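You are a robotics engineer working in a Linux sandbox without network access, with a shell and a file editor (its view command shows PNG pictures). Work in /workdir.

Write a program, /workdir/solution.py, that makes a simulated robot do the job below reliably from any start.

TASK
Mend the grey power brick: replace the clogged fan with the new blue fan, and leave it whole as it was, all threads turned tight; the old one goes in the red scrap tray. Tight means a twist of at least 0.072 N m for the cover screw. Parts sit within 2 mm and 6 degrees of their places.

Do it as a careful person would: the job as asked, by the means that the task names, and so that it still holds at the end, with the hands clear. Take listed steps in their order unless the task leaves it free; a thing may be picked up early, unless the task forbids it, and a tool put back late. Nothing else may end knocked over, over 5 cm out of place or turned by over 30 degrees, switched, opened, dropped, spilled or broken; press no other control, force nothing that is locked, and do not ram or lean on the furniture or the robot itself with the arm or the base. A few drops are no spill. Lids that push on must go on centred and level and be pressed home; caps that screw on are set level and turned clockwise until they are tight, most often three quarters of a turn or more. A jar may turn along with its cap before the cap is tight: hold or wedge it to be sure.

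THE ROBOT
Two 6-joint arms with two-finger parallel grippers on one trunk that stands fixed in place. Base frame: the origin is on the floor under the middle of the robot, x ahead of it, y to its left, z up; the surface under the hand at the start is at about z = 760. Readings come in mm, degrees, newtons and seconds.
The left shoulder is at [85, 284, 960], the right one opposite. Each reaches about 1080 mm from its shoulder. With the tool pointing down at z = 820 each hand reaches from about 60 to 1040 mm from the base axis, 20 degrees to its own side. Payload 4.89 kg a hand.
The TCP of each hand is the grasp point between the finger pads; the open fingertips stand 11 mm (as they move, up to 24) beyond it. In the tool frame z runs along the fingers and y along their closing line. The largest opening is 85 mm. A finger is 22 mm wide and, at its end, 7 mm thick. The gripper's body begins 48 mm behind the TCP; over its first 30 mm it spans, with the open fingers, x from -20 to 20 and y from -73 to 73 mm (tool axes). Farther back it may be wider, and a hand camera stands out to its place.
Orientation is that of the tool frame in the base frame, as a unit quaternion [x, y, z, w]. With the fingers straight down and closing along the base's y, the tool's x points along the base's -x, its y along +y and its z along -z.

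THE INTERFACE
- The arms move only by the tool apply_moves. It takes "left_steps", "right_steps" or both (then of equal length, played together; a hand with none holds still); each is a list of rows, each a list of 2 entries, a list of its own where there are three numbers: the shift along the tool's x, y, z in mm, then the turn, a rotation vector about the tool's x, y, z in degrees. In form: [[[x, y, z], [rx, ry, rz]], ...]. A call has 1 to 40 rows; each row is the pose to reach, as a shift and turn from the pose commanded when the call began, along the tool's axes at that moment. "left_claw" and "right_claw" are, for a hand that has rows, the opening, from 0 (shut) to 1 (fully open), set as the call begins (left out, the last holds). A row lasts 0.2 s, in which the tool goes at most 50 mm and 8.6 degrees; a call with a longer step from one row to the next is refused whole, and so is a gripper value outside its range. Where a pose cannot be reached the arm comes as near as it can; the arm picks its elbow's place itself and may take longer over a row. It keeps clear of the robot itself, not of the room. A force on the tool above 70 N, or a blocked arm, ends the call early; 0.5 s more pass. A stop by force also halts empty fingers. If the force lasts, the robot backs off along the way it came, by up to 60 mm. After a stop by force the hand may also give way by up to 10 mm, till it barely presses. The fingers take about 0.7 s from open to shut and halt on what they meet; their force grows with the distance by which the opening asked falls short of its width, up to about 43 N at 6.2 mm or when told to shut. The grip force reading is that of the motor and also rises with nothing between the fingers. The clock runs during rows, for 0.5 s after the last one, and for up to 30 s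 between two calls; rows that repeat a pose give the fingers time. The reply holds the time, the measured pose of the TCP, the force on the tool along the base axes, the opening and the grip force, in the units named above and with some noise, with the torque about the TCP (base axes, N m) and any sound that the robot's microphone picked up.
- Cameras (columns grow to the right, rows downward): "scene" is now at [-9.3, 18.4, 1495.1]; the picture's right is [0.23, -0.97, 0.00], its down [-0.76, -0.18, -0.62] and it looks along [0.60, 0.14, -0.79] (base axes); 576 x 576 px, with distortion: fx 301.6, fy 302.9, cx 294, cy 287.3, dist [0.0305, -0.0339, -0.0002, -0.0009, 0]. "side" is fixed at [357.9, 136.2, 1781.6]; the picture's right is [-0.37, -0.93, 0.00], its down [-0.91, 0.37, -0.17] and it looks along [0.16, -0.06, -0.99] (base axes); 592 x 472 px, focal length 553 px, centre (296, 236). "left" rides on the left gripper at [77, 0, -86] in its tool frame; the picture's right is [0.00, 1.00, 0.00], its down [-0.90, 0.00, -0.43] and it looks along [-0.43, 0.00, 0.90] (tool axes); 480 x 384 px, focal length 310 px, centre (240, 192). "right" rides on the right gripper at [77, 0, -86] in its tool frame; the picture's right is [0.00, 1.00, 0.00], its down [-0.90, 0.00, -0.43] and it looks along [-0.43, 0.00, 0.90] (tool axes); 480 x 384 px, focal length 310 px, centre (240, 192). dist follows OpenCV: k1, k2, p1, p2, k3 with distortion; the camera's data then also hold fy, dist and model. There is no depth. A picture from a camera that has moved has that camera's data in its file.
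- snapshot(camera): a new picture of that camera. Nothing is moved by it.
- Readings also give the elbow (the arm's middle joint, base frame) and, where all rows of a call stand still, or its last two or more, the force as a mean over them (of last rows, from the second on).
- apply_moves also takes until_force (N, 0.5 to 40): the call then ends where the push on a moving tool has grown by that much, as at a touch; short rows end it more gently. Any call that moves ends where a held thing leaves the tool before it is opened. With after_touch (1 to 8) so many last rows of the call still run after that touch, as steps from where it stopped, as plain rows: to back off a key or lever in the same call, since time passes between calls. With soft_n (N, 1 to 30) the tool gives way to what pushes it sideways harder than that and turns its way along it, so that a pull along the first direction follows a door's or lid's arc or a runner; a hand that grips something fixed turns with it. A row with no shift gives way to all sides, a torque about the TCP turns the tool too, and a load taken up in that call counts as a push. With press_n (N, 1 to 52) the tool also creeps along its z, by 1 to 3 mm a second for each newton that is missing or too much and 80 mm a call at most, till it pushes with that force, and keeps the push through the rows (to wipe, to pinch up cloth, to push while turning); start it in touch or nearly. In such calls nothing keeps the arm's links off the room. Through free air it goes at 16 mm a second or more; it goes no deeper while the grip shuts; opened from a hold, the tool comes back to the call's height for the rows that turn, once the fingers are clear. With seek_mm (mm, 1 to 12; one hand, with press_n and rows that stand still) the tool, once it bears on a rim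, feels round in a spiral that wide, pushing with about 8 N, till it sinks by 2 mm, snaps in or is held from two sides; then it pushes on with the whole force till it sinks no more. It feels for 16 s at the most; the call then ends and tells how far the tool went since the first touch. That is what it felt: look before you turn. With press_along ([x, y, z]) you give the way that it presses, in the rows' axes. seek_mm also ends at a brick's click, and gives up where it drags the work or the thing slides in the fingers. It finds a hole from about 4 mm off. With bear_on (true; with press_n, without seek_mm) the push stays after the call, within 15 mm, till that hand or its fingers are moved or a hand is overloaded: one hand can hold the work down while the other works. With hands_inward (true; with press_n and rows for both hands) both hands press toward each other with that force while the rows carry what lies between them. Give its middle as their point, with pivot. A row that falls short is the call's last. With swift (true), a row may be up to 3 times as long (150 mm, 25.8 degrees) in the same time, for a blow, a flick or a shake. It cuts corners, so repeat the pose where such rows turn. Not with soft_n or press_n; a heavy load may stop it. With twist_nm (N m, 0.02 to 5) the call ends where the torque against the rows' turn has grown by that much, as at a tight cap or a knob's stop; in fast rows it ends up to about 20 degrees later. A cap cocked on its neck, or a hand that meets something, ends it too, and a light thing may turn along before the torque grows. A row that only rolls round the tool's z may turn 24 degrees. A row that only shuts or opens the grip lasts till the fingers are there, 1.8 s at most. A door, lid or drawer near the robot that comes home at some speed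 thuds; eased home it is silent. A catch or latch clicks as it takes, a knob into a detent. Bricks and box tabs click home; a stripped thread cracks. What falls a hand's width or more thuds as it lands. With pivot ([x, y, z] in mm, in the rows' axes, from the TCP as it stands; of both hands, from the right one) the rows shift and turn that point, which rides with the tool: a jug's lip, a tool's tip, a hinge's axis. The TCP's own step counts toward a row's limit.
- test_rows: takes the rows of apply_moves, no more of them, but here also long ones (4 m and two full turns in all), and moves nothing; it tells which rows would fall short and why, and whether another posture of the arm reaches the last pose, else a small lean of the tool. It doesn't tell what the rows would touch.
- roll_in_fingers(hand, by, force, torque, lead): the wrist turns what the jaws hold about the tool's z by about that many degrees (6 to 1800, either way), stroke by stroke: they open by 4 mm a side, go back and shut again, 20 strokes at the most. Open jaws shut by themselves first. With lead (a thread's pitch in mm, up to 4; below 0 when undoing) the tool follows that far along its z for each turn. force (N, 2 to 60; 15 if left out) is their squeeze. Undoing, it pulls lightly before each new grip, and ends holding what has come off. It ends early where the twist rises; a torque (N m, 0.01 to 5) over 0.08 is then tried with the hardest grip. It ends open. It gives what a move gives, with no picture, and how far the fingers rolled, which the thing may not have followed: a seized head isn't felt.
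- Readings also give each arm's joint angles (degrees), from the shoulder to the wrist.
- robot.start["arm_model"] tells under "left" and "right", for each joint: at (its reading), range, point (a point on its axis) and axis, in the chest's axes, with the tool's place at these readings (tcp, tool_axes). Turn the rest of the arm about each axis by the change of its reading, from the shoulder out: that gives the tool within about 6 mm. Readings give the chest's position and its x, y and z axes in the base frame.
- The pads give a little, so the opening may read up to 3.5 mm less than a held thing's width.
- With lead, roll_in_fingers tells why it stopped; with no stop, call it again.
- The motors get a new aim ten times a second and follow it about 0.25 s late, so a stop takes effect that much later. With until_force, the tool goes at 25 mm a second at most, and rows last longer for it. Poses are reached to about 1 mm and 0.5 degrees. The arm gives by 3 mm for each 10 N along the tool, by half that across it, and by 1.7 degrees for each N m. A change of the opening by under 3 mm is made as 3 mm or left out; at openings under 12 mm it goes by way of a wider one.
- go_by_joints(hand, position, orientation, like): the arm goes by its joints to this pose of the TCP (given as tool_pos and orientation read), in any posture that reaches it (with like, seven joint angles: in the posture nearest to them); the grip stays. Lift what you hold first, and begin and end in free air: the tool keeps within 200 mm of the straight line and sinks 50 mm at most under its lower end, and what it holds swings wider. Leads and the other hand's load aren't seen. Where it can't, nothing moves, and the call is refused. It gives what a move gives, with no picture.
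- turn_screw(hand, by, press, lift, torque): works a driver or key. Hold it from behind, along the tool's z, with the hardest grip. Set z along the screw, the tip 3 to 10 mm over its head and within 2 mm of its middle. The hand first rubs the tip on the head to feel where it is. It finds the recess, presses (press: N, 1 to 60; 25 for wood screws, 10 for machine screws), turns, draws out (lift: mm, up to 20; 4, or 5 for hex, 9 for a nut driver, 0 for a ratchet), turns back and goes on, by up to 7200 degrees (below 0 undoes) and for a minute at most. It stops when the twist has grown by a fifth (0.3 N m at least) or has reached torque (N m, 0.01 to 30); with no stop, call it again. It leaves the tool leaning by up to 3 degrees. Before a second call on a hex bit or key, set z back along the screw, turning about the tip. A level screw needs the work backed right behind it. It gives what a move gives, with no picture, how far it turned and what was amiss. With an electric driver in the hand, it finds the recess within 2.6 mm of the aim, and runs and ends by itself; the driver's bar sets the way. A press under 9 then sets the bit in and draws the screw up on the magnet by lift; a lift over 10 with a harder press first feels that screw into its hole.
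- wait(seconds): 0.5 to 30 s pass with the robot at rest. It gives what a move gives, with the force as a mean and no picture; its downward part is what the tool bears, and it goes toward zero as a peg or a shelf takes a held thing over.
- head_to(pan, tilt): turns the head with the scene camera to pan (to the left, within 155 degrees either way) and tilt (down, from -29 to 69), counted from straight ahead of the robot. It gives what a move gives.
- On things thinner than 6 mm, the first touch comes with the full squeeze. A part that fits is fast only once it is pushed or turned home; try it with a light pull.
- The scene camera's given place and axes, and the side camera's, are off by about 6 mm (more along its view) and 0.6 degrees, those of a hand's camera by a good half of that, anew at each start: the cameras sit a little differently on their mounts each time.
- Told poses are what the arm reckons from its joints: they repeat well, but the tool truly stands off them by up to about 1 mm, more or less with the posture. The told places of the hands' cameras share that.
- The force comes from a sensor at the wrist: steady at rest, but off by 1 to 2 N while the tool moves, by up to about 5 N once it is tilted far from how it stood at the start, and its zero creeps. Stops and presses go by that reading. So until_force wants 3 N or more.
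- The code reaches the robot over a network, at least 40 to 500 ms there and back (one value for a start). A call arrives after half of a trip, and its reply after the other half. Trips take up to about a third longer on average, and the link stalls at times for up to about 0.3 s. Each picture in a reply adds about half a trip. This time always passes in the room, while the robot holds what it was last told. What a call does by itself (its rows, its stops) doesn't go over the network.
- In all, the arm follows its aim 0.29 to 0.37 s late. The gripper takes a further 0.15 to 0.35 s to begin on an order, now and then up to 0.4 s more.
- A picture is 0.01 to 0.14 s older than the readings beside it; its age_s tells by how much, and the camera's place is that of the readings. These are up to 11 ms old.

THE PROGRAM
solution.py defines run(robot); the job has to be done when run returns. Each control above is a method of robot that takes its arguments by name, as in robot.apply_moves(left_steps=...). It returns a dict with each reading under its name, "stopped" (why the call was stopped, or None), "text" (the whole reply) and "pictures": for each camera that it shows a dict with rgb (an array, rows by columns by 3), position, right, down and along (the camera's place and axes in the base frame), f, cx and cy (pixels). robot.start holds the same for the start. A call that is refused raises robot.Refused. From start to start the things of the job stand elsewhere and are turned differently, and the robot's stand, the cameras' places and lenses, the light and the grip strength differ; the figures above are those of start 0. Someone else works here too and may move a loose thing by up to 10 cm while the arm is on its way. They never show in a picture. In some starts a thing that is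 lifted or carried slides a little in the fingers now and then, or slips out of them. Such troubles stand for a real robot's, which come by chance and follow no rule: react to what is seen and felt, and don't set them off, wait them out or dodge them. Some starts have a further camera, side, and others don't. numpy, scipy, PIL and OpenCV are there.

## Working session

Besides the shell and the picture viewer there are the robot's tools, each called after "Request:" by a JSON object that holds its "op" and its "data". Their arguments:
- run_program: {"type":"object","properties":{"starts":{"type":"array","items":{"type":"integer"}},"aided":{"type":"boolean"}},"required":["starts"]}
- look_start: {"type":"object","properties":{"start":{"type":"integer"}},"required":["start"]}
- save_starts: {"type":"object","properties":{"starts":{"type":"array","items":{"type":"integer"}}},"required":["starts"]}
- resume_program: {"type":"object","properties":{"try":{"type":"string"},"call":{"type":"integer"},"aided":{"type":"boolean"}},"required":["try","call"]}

Start 0 reads:
time_s: 0.0
left_tool_pos: [583.3, 378.9, 1075.0]
left_orientation: [0.0, 1.0, 0.0, 0.0]
left_contact_force: [-0.2, -0.1, -0.2]
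left_torque: [0.01, -0.03, 0.0]
left_opening: 85.2
left_grasp_force: 0.0
left_joint angles: [-10.3, 2.9, 0.0, 97.0, 99.9, 90.0, -10.3]
left_elbow: [82.1, 417.0, 1384.1]
right_tool_pos: [553.5, -88.7, 1062.9]
right_orientation: [0.0, 1.0, 0.001, 0.0]
right_contact_force: [0.1, 0.0, 0.1]
right_torque: [0.0, 0.02, 0.0]
right_opening: 85.2
right_grasp_force: 0.0
right_joint angles: [20.8, 12.7, 0.0, 87.6, 100.2, 89.9, 20.8]
right_elbow: [145.0, -380.1, 1375.0]
chest position: [-0.0, -0.1, 960.2]
chest axes: [[1.0, 0.0002, 0.0], [-0.0002, 1.0, 0.0], [0.0, 0.0, 1.0]]
head pan, tilt: [13.5, 51.8]
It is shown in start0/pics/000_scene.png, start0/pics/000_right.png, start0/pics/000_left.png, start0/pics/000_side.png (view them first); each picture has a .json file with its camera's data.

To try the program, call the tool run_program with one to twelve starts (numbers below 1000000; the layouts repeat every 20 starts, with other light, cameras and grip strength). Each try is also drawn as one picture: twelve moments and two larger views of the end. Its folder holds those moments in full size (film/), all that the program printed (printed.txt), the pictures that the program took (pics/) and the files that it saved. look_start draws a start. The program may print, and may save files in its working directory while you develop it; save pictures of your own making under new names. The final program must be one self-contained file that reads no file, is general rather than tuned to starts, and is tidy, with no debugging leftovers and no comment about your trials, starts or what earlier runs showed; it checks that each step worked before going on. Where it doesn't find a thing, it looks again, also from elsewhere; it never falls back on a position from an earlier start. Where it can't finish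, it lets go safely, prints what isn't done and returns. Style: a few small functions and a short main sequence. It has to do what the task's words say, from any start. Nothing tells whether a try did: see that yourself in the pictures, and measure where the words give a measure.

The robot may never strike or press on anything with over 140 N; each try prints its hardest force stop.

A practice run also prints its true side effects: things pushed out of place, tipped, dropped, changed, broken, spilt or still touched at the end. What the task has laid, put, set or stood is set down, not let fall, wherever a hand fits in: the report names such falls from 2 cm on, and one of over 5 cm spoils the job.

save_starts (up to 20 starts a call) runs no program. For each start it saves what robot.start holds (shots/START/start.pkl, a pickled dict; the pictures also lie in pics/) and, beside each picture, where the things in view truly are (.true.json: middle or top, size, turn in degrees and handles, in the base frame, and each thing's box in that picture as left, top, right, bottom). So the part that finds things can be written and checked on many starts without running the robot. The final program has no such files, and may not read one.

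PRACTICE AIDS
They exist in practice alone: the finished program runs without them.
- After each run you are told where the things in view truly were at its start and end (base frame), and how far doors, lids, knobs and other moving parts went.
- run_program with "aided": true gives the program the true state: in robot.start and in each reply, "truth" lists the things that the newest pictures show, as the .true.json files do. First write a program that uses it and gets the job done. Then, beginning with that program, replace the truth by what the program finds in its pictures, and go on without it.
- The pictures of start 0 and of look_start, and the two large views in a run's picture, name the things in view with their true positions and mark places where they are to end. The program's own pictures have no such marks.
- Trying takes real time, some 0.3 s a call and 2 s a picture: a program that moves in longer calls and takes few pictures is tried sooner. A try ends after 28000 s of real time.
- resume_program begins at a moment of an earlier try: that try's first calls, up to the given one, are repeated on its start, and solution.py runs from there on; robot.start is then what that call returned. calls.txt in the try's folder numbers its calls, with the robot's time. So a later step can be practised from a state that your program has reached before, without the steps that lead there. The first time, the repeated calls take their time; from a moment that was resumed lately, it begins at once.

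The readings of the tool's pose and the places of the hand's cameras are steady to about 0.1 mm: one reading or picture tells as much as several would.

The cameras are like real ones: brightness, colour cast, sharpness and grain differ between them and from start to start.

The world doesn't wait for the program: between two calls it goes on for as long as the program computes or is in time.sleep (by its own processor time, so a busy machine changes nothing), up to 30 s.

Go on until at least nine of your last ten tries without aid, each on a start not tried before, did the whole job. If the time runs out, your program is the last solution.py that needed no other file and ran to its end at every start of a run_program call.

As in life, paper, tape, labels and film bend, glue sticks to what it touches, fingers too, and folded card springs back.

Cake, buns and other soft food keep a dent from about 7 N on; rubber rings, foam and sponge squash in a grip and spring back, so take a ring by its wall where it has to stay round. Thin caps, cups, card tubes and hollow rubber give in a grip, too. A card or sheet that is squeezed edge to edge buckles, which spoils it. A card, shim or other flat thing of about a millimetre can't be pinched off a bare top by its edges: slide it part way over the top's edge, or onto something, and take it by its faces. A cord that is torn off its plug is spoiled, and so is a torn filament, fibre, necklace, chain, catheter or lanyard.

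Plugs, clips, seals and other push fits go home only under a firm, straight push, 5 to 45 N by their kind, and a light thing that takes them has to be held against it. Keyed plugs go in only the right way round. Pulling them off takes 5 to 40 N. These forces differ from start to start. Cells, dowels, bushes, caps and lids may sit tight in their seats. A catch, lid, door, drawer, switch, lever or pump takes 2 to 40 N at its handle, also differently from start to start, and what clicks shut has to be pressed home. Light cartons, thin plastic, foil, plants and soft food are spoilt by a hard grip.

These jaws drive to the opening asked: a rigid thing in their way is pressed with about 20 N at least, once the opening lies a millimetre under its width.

```bash
cd /workdir; ls -laR . | head -50; for f in start0/pics/*.json; do echo $f; cat $f; echo; done; nproc; free -g; python3 -V; pip list 2>/dev/null
```

```text
.:
total 16
drwxr-xr-x  4 agent agent 4096 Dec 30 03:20 .
drwxr-xr-x 22 root  root  4096 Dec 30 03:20 ..
drwxr-xr-x  2 agent agent 4096 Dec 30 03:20 pics
drwxr-xr-x  3 agent agent 4096 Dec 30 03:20 start0

./pics:
total 8
drwxr-xr-x 2 agent agent 4096 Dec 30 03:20 .
drwxr-xr-x 4 agent agent 4096 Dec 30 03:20 ..

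./start0:
total 12
drwxr-xr-x 3 agent agent 4096 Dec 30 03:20 .
drwxr-xr-x 4 agent agent 4096 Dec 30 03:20 ..
drwxr-xr-x 2 agent agent 4096 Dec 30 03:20 pics

./start0/pics:
total 1624
drwxr-xr-x 2 agent agent   4096 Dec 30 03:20 .
drwxr-xr-x 3 agent agent   4096 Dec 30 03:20 ..
-rw-r--r-- 1 agent agent    191 Jan  1  1970 000_left.json
-rw-r--r-- 1 agent agent 317041 Jan  1  1970 000_left.png
-rw-r--r-- 1 agent agent    194 Jan  1  1970 000_right.json
-rw-r--r-- 1 agent agent 314716 Jan  1  1970 000_right.png
-rw-r--r-- 1 agent agent    274 Jan  1  1970 000_scene.json
-rw-r--r-- 1 agent agent 500855 Jan  1  1970 000_scene.png
-rw-r--r-- 1 agent agent    196 Jan  1  1970 000_side.json
-rw-r--r-- 1 agent agent 497354 Jan  1  1970 000_side.png
start0/pics/000_left.json
{"position": [506.2, 378.5, 1161.5], "right": [0.0003, 1.0, 0.0005], "down": [0.903, -0.0005, 0.4296], "along": [0.4296, 0.0003, -0.903], "f": 310.0, "cx": 240.0, "cy": 192.0, "age_s": 0.041}
start0/pics/000_right.json
{"position": [476.8, -88.5, 1150.5], "right": [-0.0004, 1.0, 0.0017], "down": [0.9034, -0.0003, 0.4287], "along": [0.4287, 0.0018, -0.9034], "f": 310.0, "cx": 240.0, "cy": 192.0, "age_s": 0.044}
start0/pics/000_scene.json
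{"position": [-9.3, 18.4, 1495.1], "right": [0.2343, -0.9722, 0.0], "down": [-0.7641, -0.1841, -0.6183], "along": [0.6011, 0.1448, -0.7859], "f": 301.6, "cx": 294.0, "cy": 287.3, "fy": 302.9, "dist": [0.0305, -0.0339, -0.0002, -0.0009, 0], "model": "radial", "age_s": 0.047}
start0/pics/000_side.json
{"position": [357.9, 136.2, 1781.6], "right": [-0.373, -0.9278, 0.0], "down": [-0.9142, 0.3676, -0.1705], "along": [0.1582, -0.0636, -0.9853], "f": 552.6, "cx": 296.0, "cy": 236.0, "age_s": 0.049}
2
               total        used        free      shared  buff/cache   available
Mem:               3           0           3           0           0           3
Swap:              0           0           0
Python 3.13.15
```

View /workdir/start0/pics/000_scene.png

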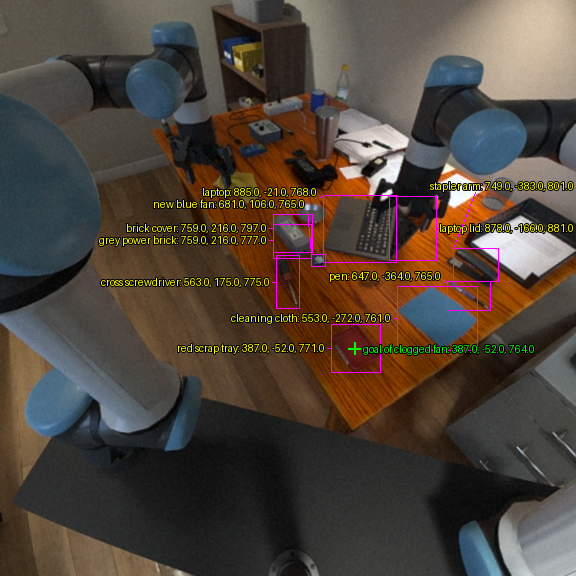

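View /workdir/start0/pics/000_right.png

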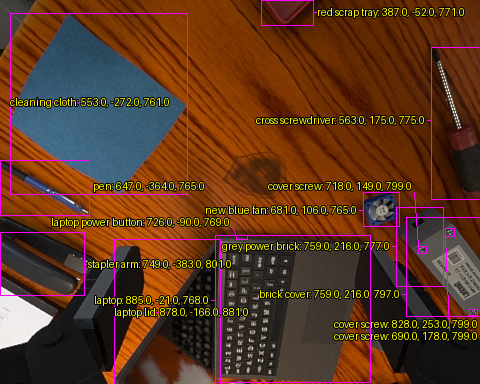

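View /workdir/start0/pics/000_left.png

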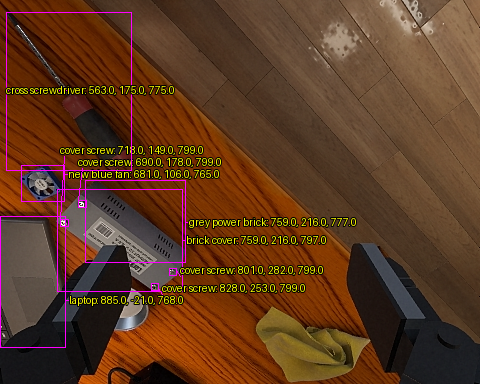

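View /workdir/start0/pics/000_side.png

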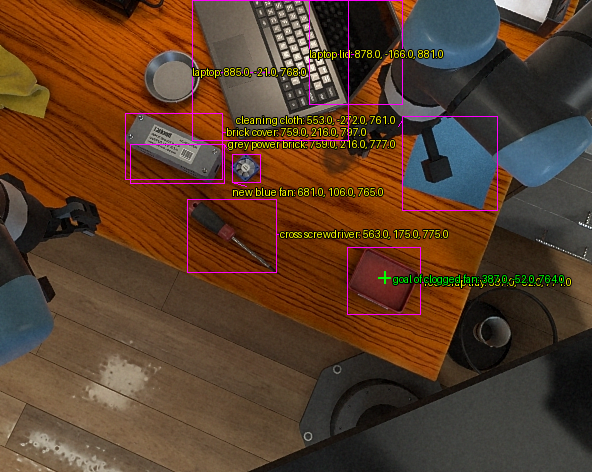

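Request:
{"op": "save_starts", "data": {"starts": [0,1,2,3,4,5,6,7,8,9,10,11,12,13,14,15,16,17,18,19]}}

```text
shots/0: start.pkl, pics/000_scene.true.json, pics/000_right.true.json, pics/000_left.true.json, pics/000_side.true.json
shots/1: start.pkl, pics/000_scene.true.json, pics/000_right.true.json, pics/000_left.true.json, pics/000_side.true.json
shots/2: start.pkl, pics/000_scene.true.json, pics/000_right.true.json, pics/000_left.true.json, pics/000_side.true.json
shots/3: start.pkl, pics/000_scene.true.json, pics/000_right.true.json, pics/000_left.true.json, pics/000_side.true.json
shots/4: start.pkl, pics/000_scene.true.json, pics/000_right.true.json, pics/000_left.true.json, pics/000_side.true.json
shots/5: start.pkl, pics/000_scene.true.json, pics/000_right.true.json, pics/000_left.true.json, pics/000_side.true.json
shots/6: start.pkl, pics/000_scene.true.json, pics/000_right.true.json, pics/000_left.true.json, pics/000_side.true.json
shots/7: start.pkl, pics/000_scene.true.json, pics/000_right.true.json, pics/000_left.true.json, pics/000_side.true.json
shots/8: start.pkl, pics/000_scene.true.json, pics/000_right.true.json, pics/000_left.true.json, pics/000_side.true.json
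shots/9: start.pkl, pics/000_scene.true.json, pics/000_right.true.json, pics/000_left.true.json, pics/000_side.true.json
shots/10: start.pkl, pics/000_scene.true.json, pics/000_right.true.json, pics/000_left.true.json, pics/000_side.true.json
shots/11: start.pkl, pics/000_scene.true.json, pics/000_right.true.json, pics/000_left.true.json, pics/000_side.true.json
shots/12: start.pkl, pics/000_scene.true.json, pics/000_right.true.json, pics/000_left.true.json, pics/000_side.true.json
shots/13: start.pkl, pics/000_scene.true.json, pics/000_right.true.json, pics/000_left.true.json, pics/000_side.true.json
shots/14: start.pkl, pics/000_scene.true.json, pics/000_right.true.json, pics/000_left.true.json, pics/000_side.true.json
shots/15: start.pkl, pics/000_scene.true.json, pics/000_right.true.json, pics/000_left.true.json, pics/000_side.true.json
shots/16: start.pkl, pics/000_scene.true.json, pics/000_right.true.json, pics/000_left.true.json, pics/000_side.true.json
shots/17: start.pkl, pics/000_scene.true.json, pics/000_right.true.json, pics/000_left.true.json, pics/000_side.true.json
shots/18: start.pkl, pics/000_scene.true.json, pics/000_right.true.json, pics/000_left.true.json, pics/000_side.true.json
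shots/19: start.pkl, pics/000_scene.true.json, pics/000_right.true.json, pics/000_left.true.json, pics/000_side.true.json
```

```bash
cd /workdir; ls -R shots/0; cat shots/0/pics/000_left.true.json; echo; cat shots/0/pics/000_scene.true.json; python3 -c "
import pickle,pprint
d=pickle.load(open('shots/0/start.pkl','rb'))
for k,v in d.items():
    if k=='pictures':
        for c,p in v.items(): print(c,{a:(b if a!='rgb' else b.shape) for a,b in p.items()})
    else: print(k,':',v)
"; python3 -c "
import numpy,scipy,cv2,PIL
print(numpy.__version__,scipy.__version__,cv2.__version__,PIL.__version__)"; python3 -c "import matplotlib"; python3 -c "import torch";python3 -c "import sklearn"; which gcc g++ cc
```

```text
shots/0:
pics
start.pkl

shots/0/pics:
000_left.json
000_left.png
000_left.true.json
000_right.json
000_right.png
000_right.true.json
000_scene.json
000_scene.png
000_scene.true.json
000_side.json
000_side.png
000_side.true.json
{"time_s": 0.0, "things": [{"name": "grey power brick", "centre": [759.0, 216.0, 777.0], "size": [170.0, 58.0, 35.0], "yaw": -137.0, "tilt": 0, "foot_top_z": [760.0, 795.0], "box": [85, 180, 185, 262]}, {"name": "new blue fan", "centre": [681.0, 106.0, 765.0], "size": [40.0, 40.0, 10.0], "yaw": 23.0, "tilt": 0, "foot_top_z": [760.0, 770.0], "box": [21, 165, 64, 201]}, {"name": "brick cover", "centre": [759.0, 216.0, 797.0], "size": [170.0, 58.0, 21.0], "yaw": -137.0, "tilt": 0, "foot_top_z": [787.0, 808.0], "box": [57, 189, 182, 291]}, {"name": "cover screw", "centre": [801.0, 282.0, 799.0], "size": [9.0, 9.0, 26.0], "yaw": -137.0, "tilt": 0, "foot_top_z": [786.0, 812.0], "box": [169, 268, 176, 275]}, {"name": "cover screw", "centre": [828.0, 253.0, 799.0], "size": [9.0, 9.0, 26.0], "yaw": -137.0, "tilt": 0, "foot_top_z": [786.0, 812.0],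 "box": [151, 283, 158, 290]}, {"name": "cover screw", "centre": [690.0, 178.0, 799.0], "size": [9.0, 9.0, 26.0], "yaw": -137.0, "tilt": 0, "foot_top_z": [786.0, 812.0], "box": [78, 200, 86, 207]}, {"name": "cover screw", "centre": [718.0, 149.0, 799.0], "size": [9.0, 9.0, 26.0], "yaw": -137.0, "tilt": 0, "foot_top_z": [786.0, 812.0], "box": [60, 219, 68, 226]}, {"name": "scrap", "top": [387.0, -52.0, 764.0], "size": [104.0, 79.0], "yaw": -138.0}, {"name": "laptop power button", "centre": [726.0, -90.0, 769.0], "handles": [[724.0, -90.0, 769.0]], "moves": "slides", "axis": [1.0, -0.05, 0.0], "now": -0.0, "shut_open": [0.0, 2.0]}, {"name": "red scrap tray", "centre": [387.0, -52.0, 771.0], "size": [110.0, 85.0, 22.0], "yaw": -138.0, "tilt": 0, "foot_top_z": [760.0, 782.0]}, {"name": "cleaning cloth", "centre": [553.0, -272.0, 761.0], "corners": [[563.0, -382.0, 761.0], [661.0, -259.0, 761.0], [540.0, -159.0, 761.0], [442.0, -281.0, 761.0]], "top_z": 762.0, "own_corners": [[540.0, -159.0, 761.0], [442.0, -281.0, 761.0], [563.0, -382.0, 761.0], [661.0, -259.0, 761.0]], "lies_open": 1.0}, {"name": "cross screwdriver", "centre": [563.0, 175.0, 775.0], "size": [204.0, 34.0, 31.0], "yaw": -149.0, "tilt": 0, "foot_top_z": [760.0, 791.0], "handles": [[612.0, 204.0, 775.0]], "box": [6, 12, 131, 170]}, {"name": "laptop lid", "centre": [878.0, -166.0, 881.0], "handles": [[876.0, -201.0, 987.0]], "moves": "turns", "axis": [1.0, -0.05, 0.0], "pivot": [879.0, -130.0, 778.0], "now": 108.1, "shut_open": [0.0, 125.0]}, {"name": "pen", "centre": [647.0, -364.0, 765.0], "size": [142.0, 12.0, 10.0], "yaw": -127.0, "tilt": 0, "foot_top_z": [760.0, 770.0]}, {"name": "stapler arm", "centre": [749.0, -383.0, 801.0], "handles": [[771.0, -348.0, 816.0]], "moves": "turns", "axis": [-0.84, 0.54, 0.0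], "pivot": [717.0, -431.0, 784.0], "now": -0.0, "shut_open": [0.0, 9.0]}, {"name": "laptop", "centre": [885.0, -21.0, 768.0], "size": [310.0, 225.0, 16.0], "yaw": 177.0, "tilt": 0, "foot_top_z": [760.0, 776.0], "handles": [[730.0, -13.0, 769.0], [1040.0, -29.0, 769.0]], "box": [0, 216, 65, 347]}]}
{"time_s": 0.0, "things": [{"name": "grey power brick", "centre": [759.0, 216.0, 777.0], "size": [170.0, 58.0, 35.0], "yaw": -137.0, "tilt": 0, "foot_top_z": [760.0, 795.0], "box": [273, 224, 311, 258]}, {"name": "new blue fan", "centre": [681.0, 106.0, 765.0], "size": [40.0, 40.0, 10.0], "yaw": 23.0, "tilt": 0, "foot_top_z": [760.0, 770.0], "box": [311, 254, 325, 266]}, {"name": "brick cover", "centre": [759.0, 216.0, 797.0], "size": [170.0, 58.0, 21.0], "yaw": -137.0, "tilt": 0, "foot_top_z": [787.0, 808.0], "box": [273, 214, 312, 252]}, {"name": "cover screw", "centre": [801.0, 282.0, 799.0], "size": [9.0, 9.0, 26.0], "yaw": -137.0, "tilt": 0, "foot_top_z": [786.0, 812.0]}, {"name": "cover screw", "centre": [828.0, 253.0, 799.0], "size": [9.0, 9.0, 26.0], "yaw": -137.0, "tilt": 0, "foot_top_z": [786.0, 812.0]}, {"name": "cover screw", "centre": [690.0, 178.0, 799.0], "size": [9.0, 9.0, 26.0], "yaw": -137.0, "tilt": 0, "foot_top_z": [786.0, 812.0]}, {"name": "cover screw", "centre": [718.0, 149.0, 799.0], "size": [9.0, 9.0, 26.0], "yaw": -137.0, "tilt": 0, "foot_top_z": [786.0, 812.0]}, {"name": "scrap", "top": [387.0, -52.0, 764.0], "size": [104.0, 79.0], "yaw": -138.0}, {"name": "laptop power button", "centre": [726.0, -90.0, 769.0], "handles": [[724.0, -90.0, 769.0]], "moves": "slides", "axis": [1.0, -0.05, 0.0], "now": -0.0, "shut_open": [0.0, 2.0]}, {"name": "red scrap tray", "centre": [387.0, -52.0, 771.0], "size": [110.0, 85.0, 22.0], "yaw": -138.0, "tilt": 0, "foot_top_z":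 [760.0, 782.0], "box": [331, 324, 380, 372]}, {"name": "cleaning cloth", "centre": [553.0, -272.0, 761.0], "corners": [[563.0, -382.0, 761.0], [661.0, -259.0, 761.0], [540.0, -159.0, 761.0], [442.0, -281.0, 761.0]], "top_z": 762.0, "own_corners": [[540.0, -159.0, 761.0], [442.0, -281.0, 761.0], [563.0, -382.0, 761.0], [661.0, -259.0, 761.0]], "lies_open": 1.0, "box": [397, 286, 477, 350]}, {"name": "cross screwdriver", "centre": [563.0, 175.0, 775.0], "size": [204.0, 34.0, 31.0], "yaw": -149.0, "tilt": 0, "foot_top_z": [760.0, 791.0], "handles": [[612.0, 204.0, 775.0]], "box": [276, 255, 299, 308]}, {"name": "laptop lid", "centre": [878.0, -166.0, 881.0], "handles": [[876.0, -201.0, 987.0]], "moves": "turns", "axis": [1.0, -0.05, 0.0], "pivot": [879.0, -130.0, 778.0], "now": 108.1, "shut_open": [0.0, 125.0], "box": [389, 196, 436, 260]}, {"name": "pen", "centre": [647.0, -364.0, 765.0], "size": [142.0, 12.0, 10.0], "yaw": -127.0, "tilt": 0, "foot_top_z": [760.0, 770.0], "box": [447, 281, 490, 310]}, {"name": "stapler arm", "centre": [749.0, -383.0, 801.0], "handles": [[771.0, -348.0, 816.0]], "moves": "turns", "axis": [-0.84, 0.54, 0.0], "pivot": [717.0, -431.0, 784.0], "now": -0.0, "shut_open": [0.0, 9.0], "box": [453, 248, 498, 281]}, {"name": "laptop", "centre": [885.0, -21.0, 768.0], "size": [310.0, 225.0, 16.0], "yaw": 177.0, "tilt": 0, "foot_top_z": [760.0, 776.0], "handles": [[730.0, -13.0, 769.0], [1040.0, -29.0, 769.0]], "box": [323, 195, 396, 262]}]}stopped : None
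text : time_s: 0.0
left_tool_pos: [583.3, 378.9, 1075.0]
left_orientation: [0.0, 1.0, 0.0, 0.0]
left_contact_force: [-0.2, -0.1, -0.2]
left_torque: [0.01, -0.03, 0.0]
left_opening: 85.2
left_grasp_force: 0.0
left_joint angles: [-10.3, 2.9, 0.0, 97.0, 99.9, 90.0, -10.3]
left_elbow: [82.1, 417.0, 1384.1]
right_tool_pos: [553.5, -88.7, 1062.9]
right_orientation: [0.0, 1.0, 0.001, 0.0]
right_contact_force: [0.1, 0.0, 0.1]
right_torque: [0.0, 0.02, 0.0]
right_opening: 85.2
right_grasp_force: 0.0
right_joint angles: [20.8, 12.7, 0.0, 87.6, 100.2, 89.9, 20.8]
right_elbow: [145.0, -380.1, 1375.0]
chest position: [-0.0, -0.1, 960.2]
chest axes: [[1.0, 0.0002, 0.0], [-0.0002, 1.0, 0.0], [0.0, 0.0, 1.0]]
head pan, tilt: [13.5, 51.8]
time_s : 0.0
left_tool_pos : [583.3, 378.9, 1075.0]
left_orientation : [0.0, 1.0, 0.0, 0.0]
left_contact_force : [-0.2, -0.1, -0.2]
left_torque : [0.01, -0.03, 0.0]
left_opening : 85.2
left_grasp_force : 0.0
left_joint angles : [-10.3, 2.9, 0.0, 97.0, 99.9, 90.0, -10.3]
left_elbow : [82.1, 417.0, 1384.1]
right_tool_pos : [553.5, -88.7, 1062.9]
right_orientation : [0.0, 1.0, 0.001, 0.0]
right_contact_force : [0.1, 0.0, 0.1]
right_torque : [0.0, 0.02, 0.0]
right_opening : 85.2
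right_grasp_force : 0.0
right_joint angles : [20.8, 12.7, 0.0, 87.6, 100.2, 89.9, 20.8]
right_elbow : [145.0, -380.1, 1375.0]
chest position : [-0.0, -0.1, 960.2]
chest axes : [[1.0, 0.0002, 0.0], [-0.0002, 1.0, 0.0], [0.0, 0.0, 1.0]]
head pan, tilt : [13.5, 51.8]
scene {'position': array([  -9.3,   18.4, 1495.1]), 'right': array([ 0.2343, -0.9722,  0.    ]), 'down': array([-0.7641, -0.1841, -0.6183]), 'along': array([ 0.6011,  0.1448, -0.7859]), 'f': 301.6, 'cx': 294.0, 'cy': 287.3, 'fy': 302.9, 'dist': array([ 0.0305, -0.0339, -0.0002, -0.0009,  0.    ]), 'model': 'radial', 'age_s': 0.047, 'rgb': (576, 576, 3)}
right {'position': array([ 476.8,  -88.5, 1150.5]), 'right': array([-4.0e-04,  1.0e+00,  1.7e-03]), 'down': array([ 9.034e-01, -3.000e-04,  4.287e-01]), 'along': array([ 0.4287,  0.0018, -0.9034]), 'f': 310.0, 'cx': 240.0, 'cy': 192.0, 'age_s': 0.044, 'rgb': (384, 480, 3)}
left {'position': array([ 506.2,  378.5, 1161.5]), 'right': array([3.e-04, 1.e+00, 5.e-04]), 'down': array([ 9.030e-01, -5.000e-04,  4.296e-01]), 'along': array([ 4.296e-01,  3.000e-04, -9.030e-01]), 'f': 310.0, 'cx': 240.0, 'cy': 192.0, 'age_s': 0.041, 'rgb': (384, 480, 3)}
side {'position': array([ 357.9,  136.2, 1781.6]), 'right': array([-0.373 , -0.9278,  0.    ]), 'down': array([-0.9142,  0.3676, -0.1705]), 'along': array([ 0.1582, -0.0636, -0.9853]), 'f': 552.6, 'cx': 296.0, 'cy': 236.0, 'age_s': 0.049, 'rgb': (472, 592, 3)}
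arm_model : {'left': {'at': [-10.29, 2.89, 0.01, 97.0, 99.9, 90.0, -10.3], 'range': [[-170.0, 170.0], [-95.0, 112.0], [0.0, 0.0], [2.0, 164.0], [-66.0, 273.0], [-170.0, 170.0], [-175.0, 175.0]], 'point': [[60.0, 420.0, 0.0], [84.6, 284.2, 0.0], [84.6, 284.2, 0.0], [82.3, 416.9, 424.5], [462.3, 485.9, 357.1], [485.0, 360.9, 357.1], [583.4, 378.8, 257.1]], 'axis': [[0.0, 0.0, -1.0], [-0.1786, 0.9839, 0.0], [0.0, 0.0, 0.0], [-0.1786, 0.9839, 0.0], [0.1786, -0.9839, 0.0], [0.9839, 0.1786, 0.0002], [-0.0002, 0.0, 1.0]], 'slides': [False, False, False, False, False, False, False], 'tcp': [583.4, 378.8, 115.1], 'tool_axes': [[-1.0, 0.0002, -0.0002], [0.0002, 1.0, 0.0], [0.0002, 0.0, -1.0]]}, 'right': {'at': [20.82, 12.69, 0.0, 87.56, 100.22, 89.94, 20.79], 'range': [[-170.0, 170.0], [-95.0, 112.0], [0.0, 0.0], [2.0, 164.0], [-66.0, 273.0], [-170.0, 170.0], [-175.0, 175.0]], 'point': [[60.0, -420.0, 0.0], [11.0, -291.0, 0.0], [11.0, -291.0, 0.0], [144.8, -380.3, 414.6], [505.3, -243.2, 344.9], [460.2, -124.5, 344.9], [553.6, -88.9, 244.9]], 'axis': [[0.0, 0.0, 1.0], [-0.3554, 0.9347, 0.0], [0.0, 0.0, 0.0], [-0.3554, 0.9347, 0.0], [0.3554, -0.9347, 0.0], [-0.9347, -0.3554, 0.0004], [-0.0007, 0.0009, -1.0]], 'slides': [False, False, False, False, False, False, False], 'tcp': [553.5, -88.7, 102.8], 'tool_axes': [[-1.0, -0.0004, 0.0007], [-0.0004, 1.0, 0.0009], [-0.0007, 0.0009, -1.0]]}}
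2.3.5 1.16.1 4.12.0 12.3.0Traceback (most recent call last):
  File "<string>", line 1, in <module>
    import matplotlib
ModuleNotFoundError: No module named 'matplotlib'
Traceback (most recent call last):
  File "<string>", line 1, in <module>
    import torch
ModuleNotFoundError: No module named 'torch'
Traceback (most recent call last):
  File "<string>", line 1, in <module>
    import sklearn
ModuleNotFoundError: No module named 'sklearn'
which: no gcc in (/usr/local/sbin:/usr/local/bin:/usr/sbin:/usr/bin:/sbin:/bin)
which: no g++ in (/usr/local/sbin:/usr/local/bin:/usr/sbin:/usr/bin:/sbin:/bin)
which: no cc in (/usr/local/sbin:/usr/local/bin:/usr/sbin:/usr/bin:/sbin:/bin)
```

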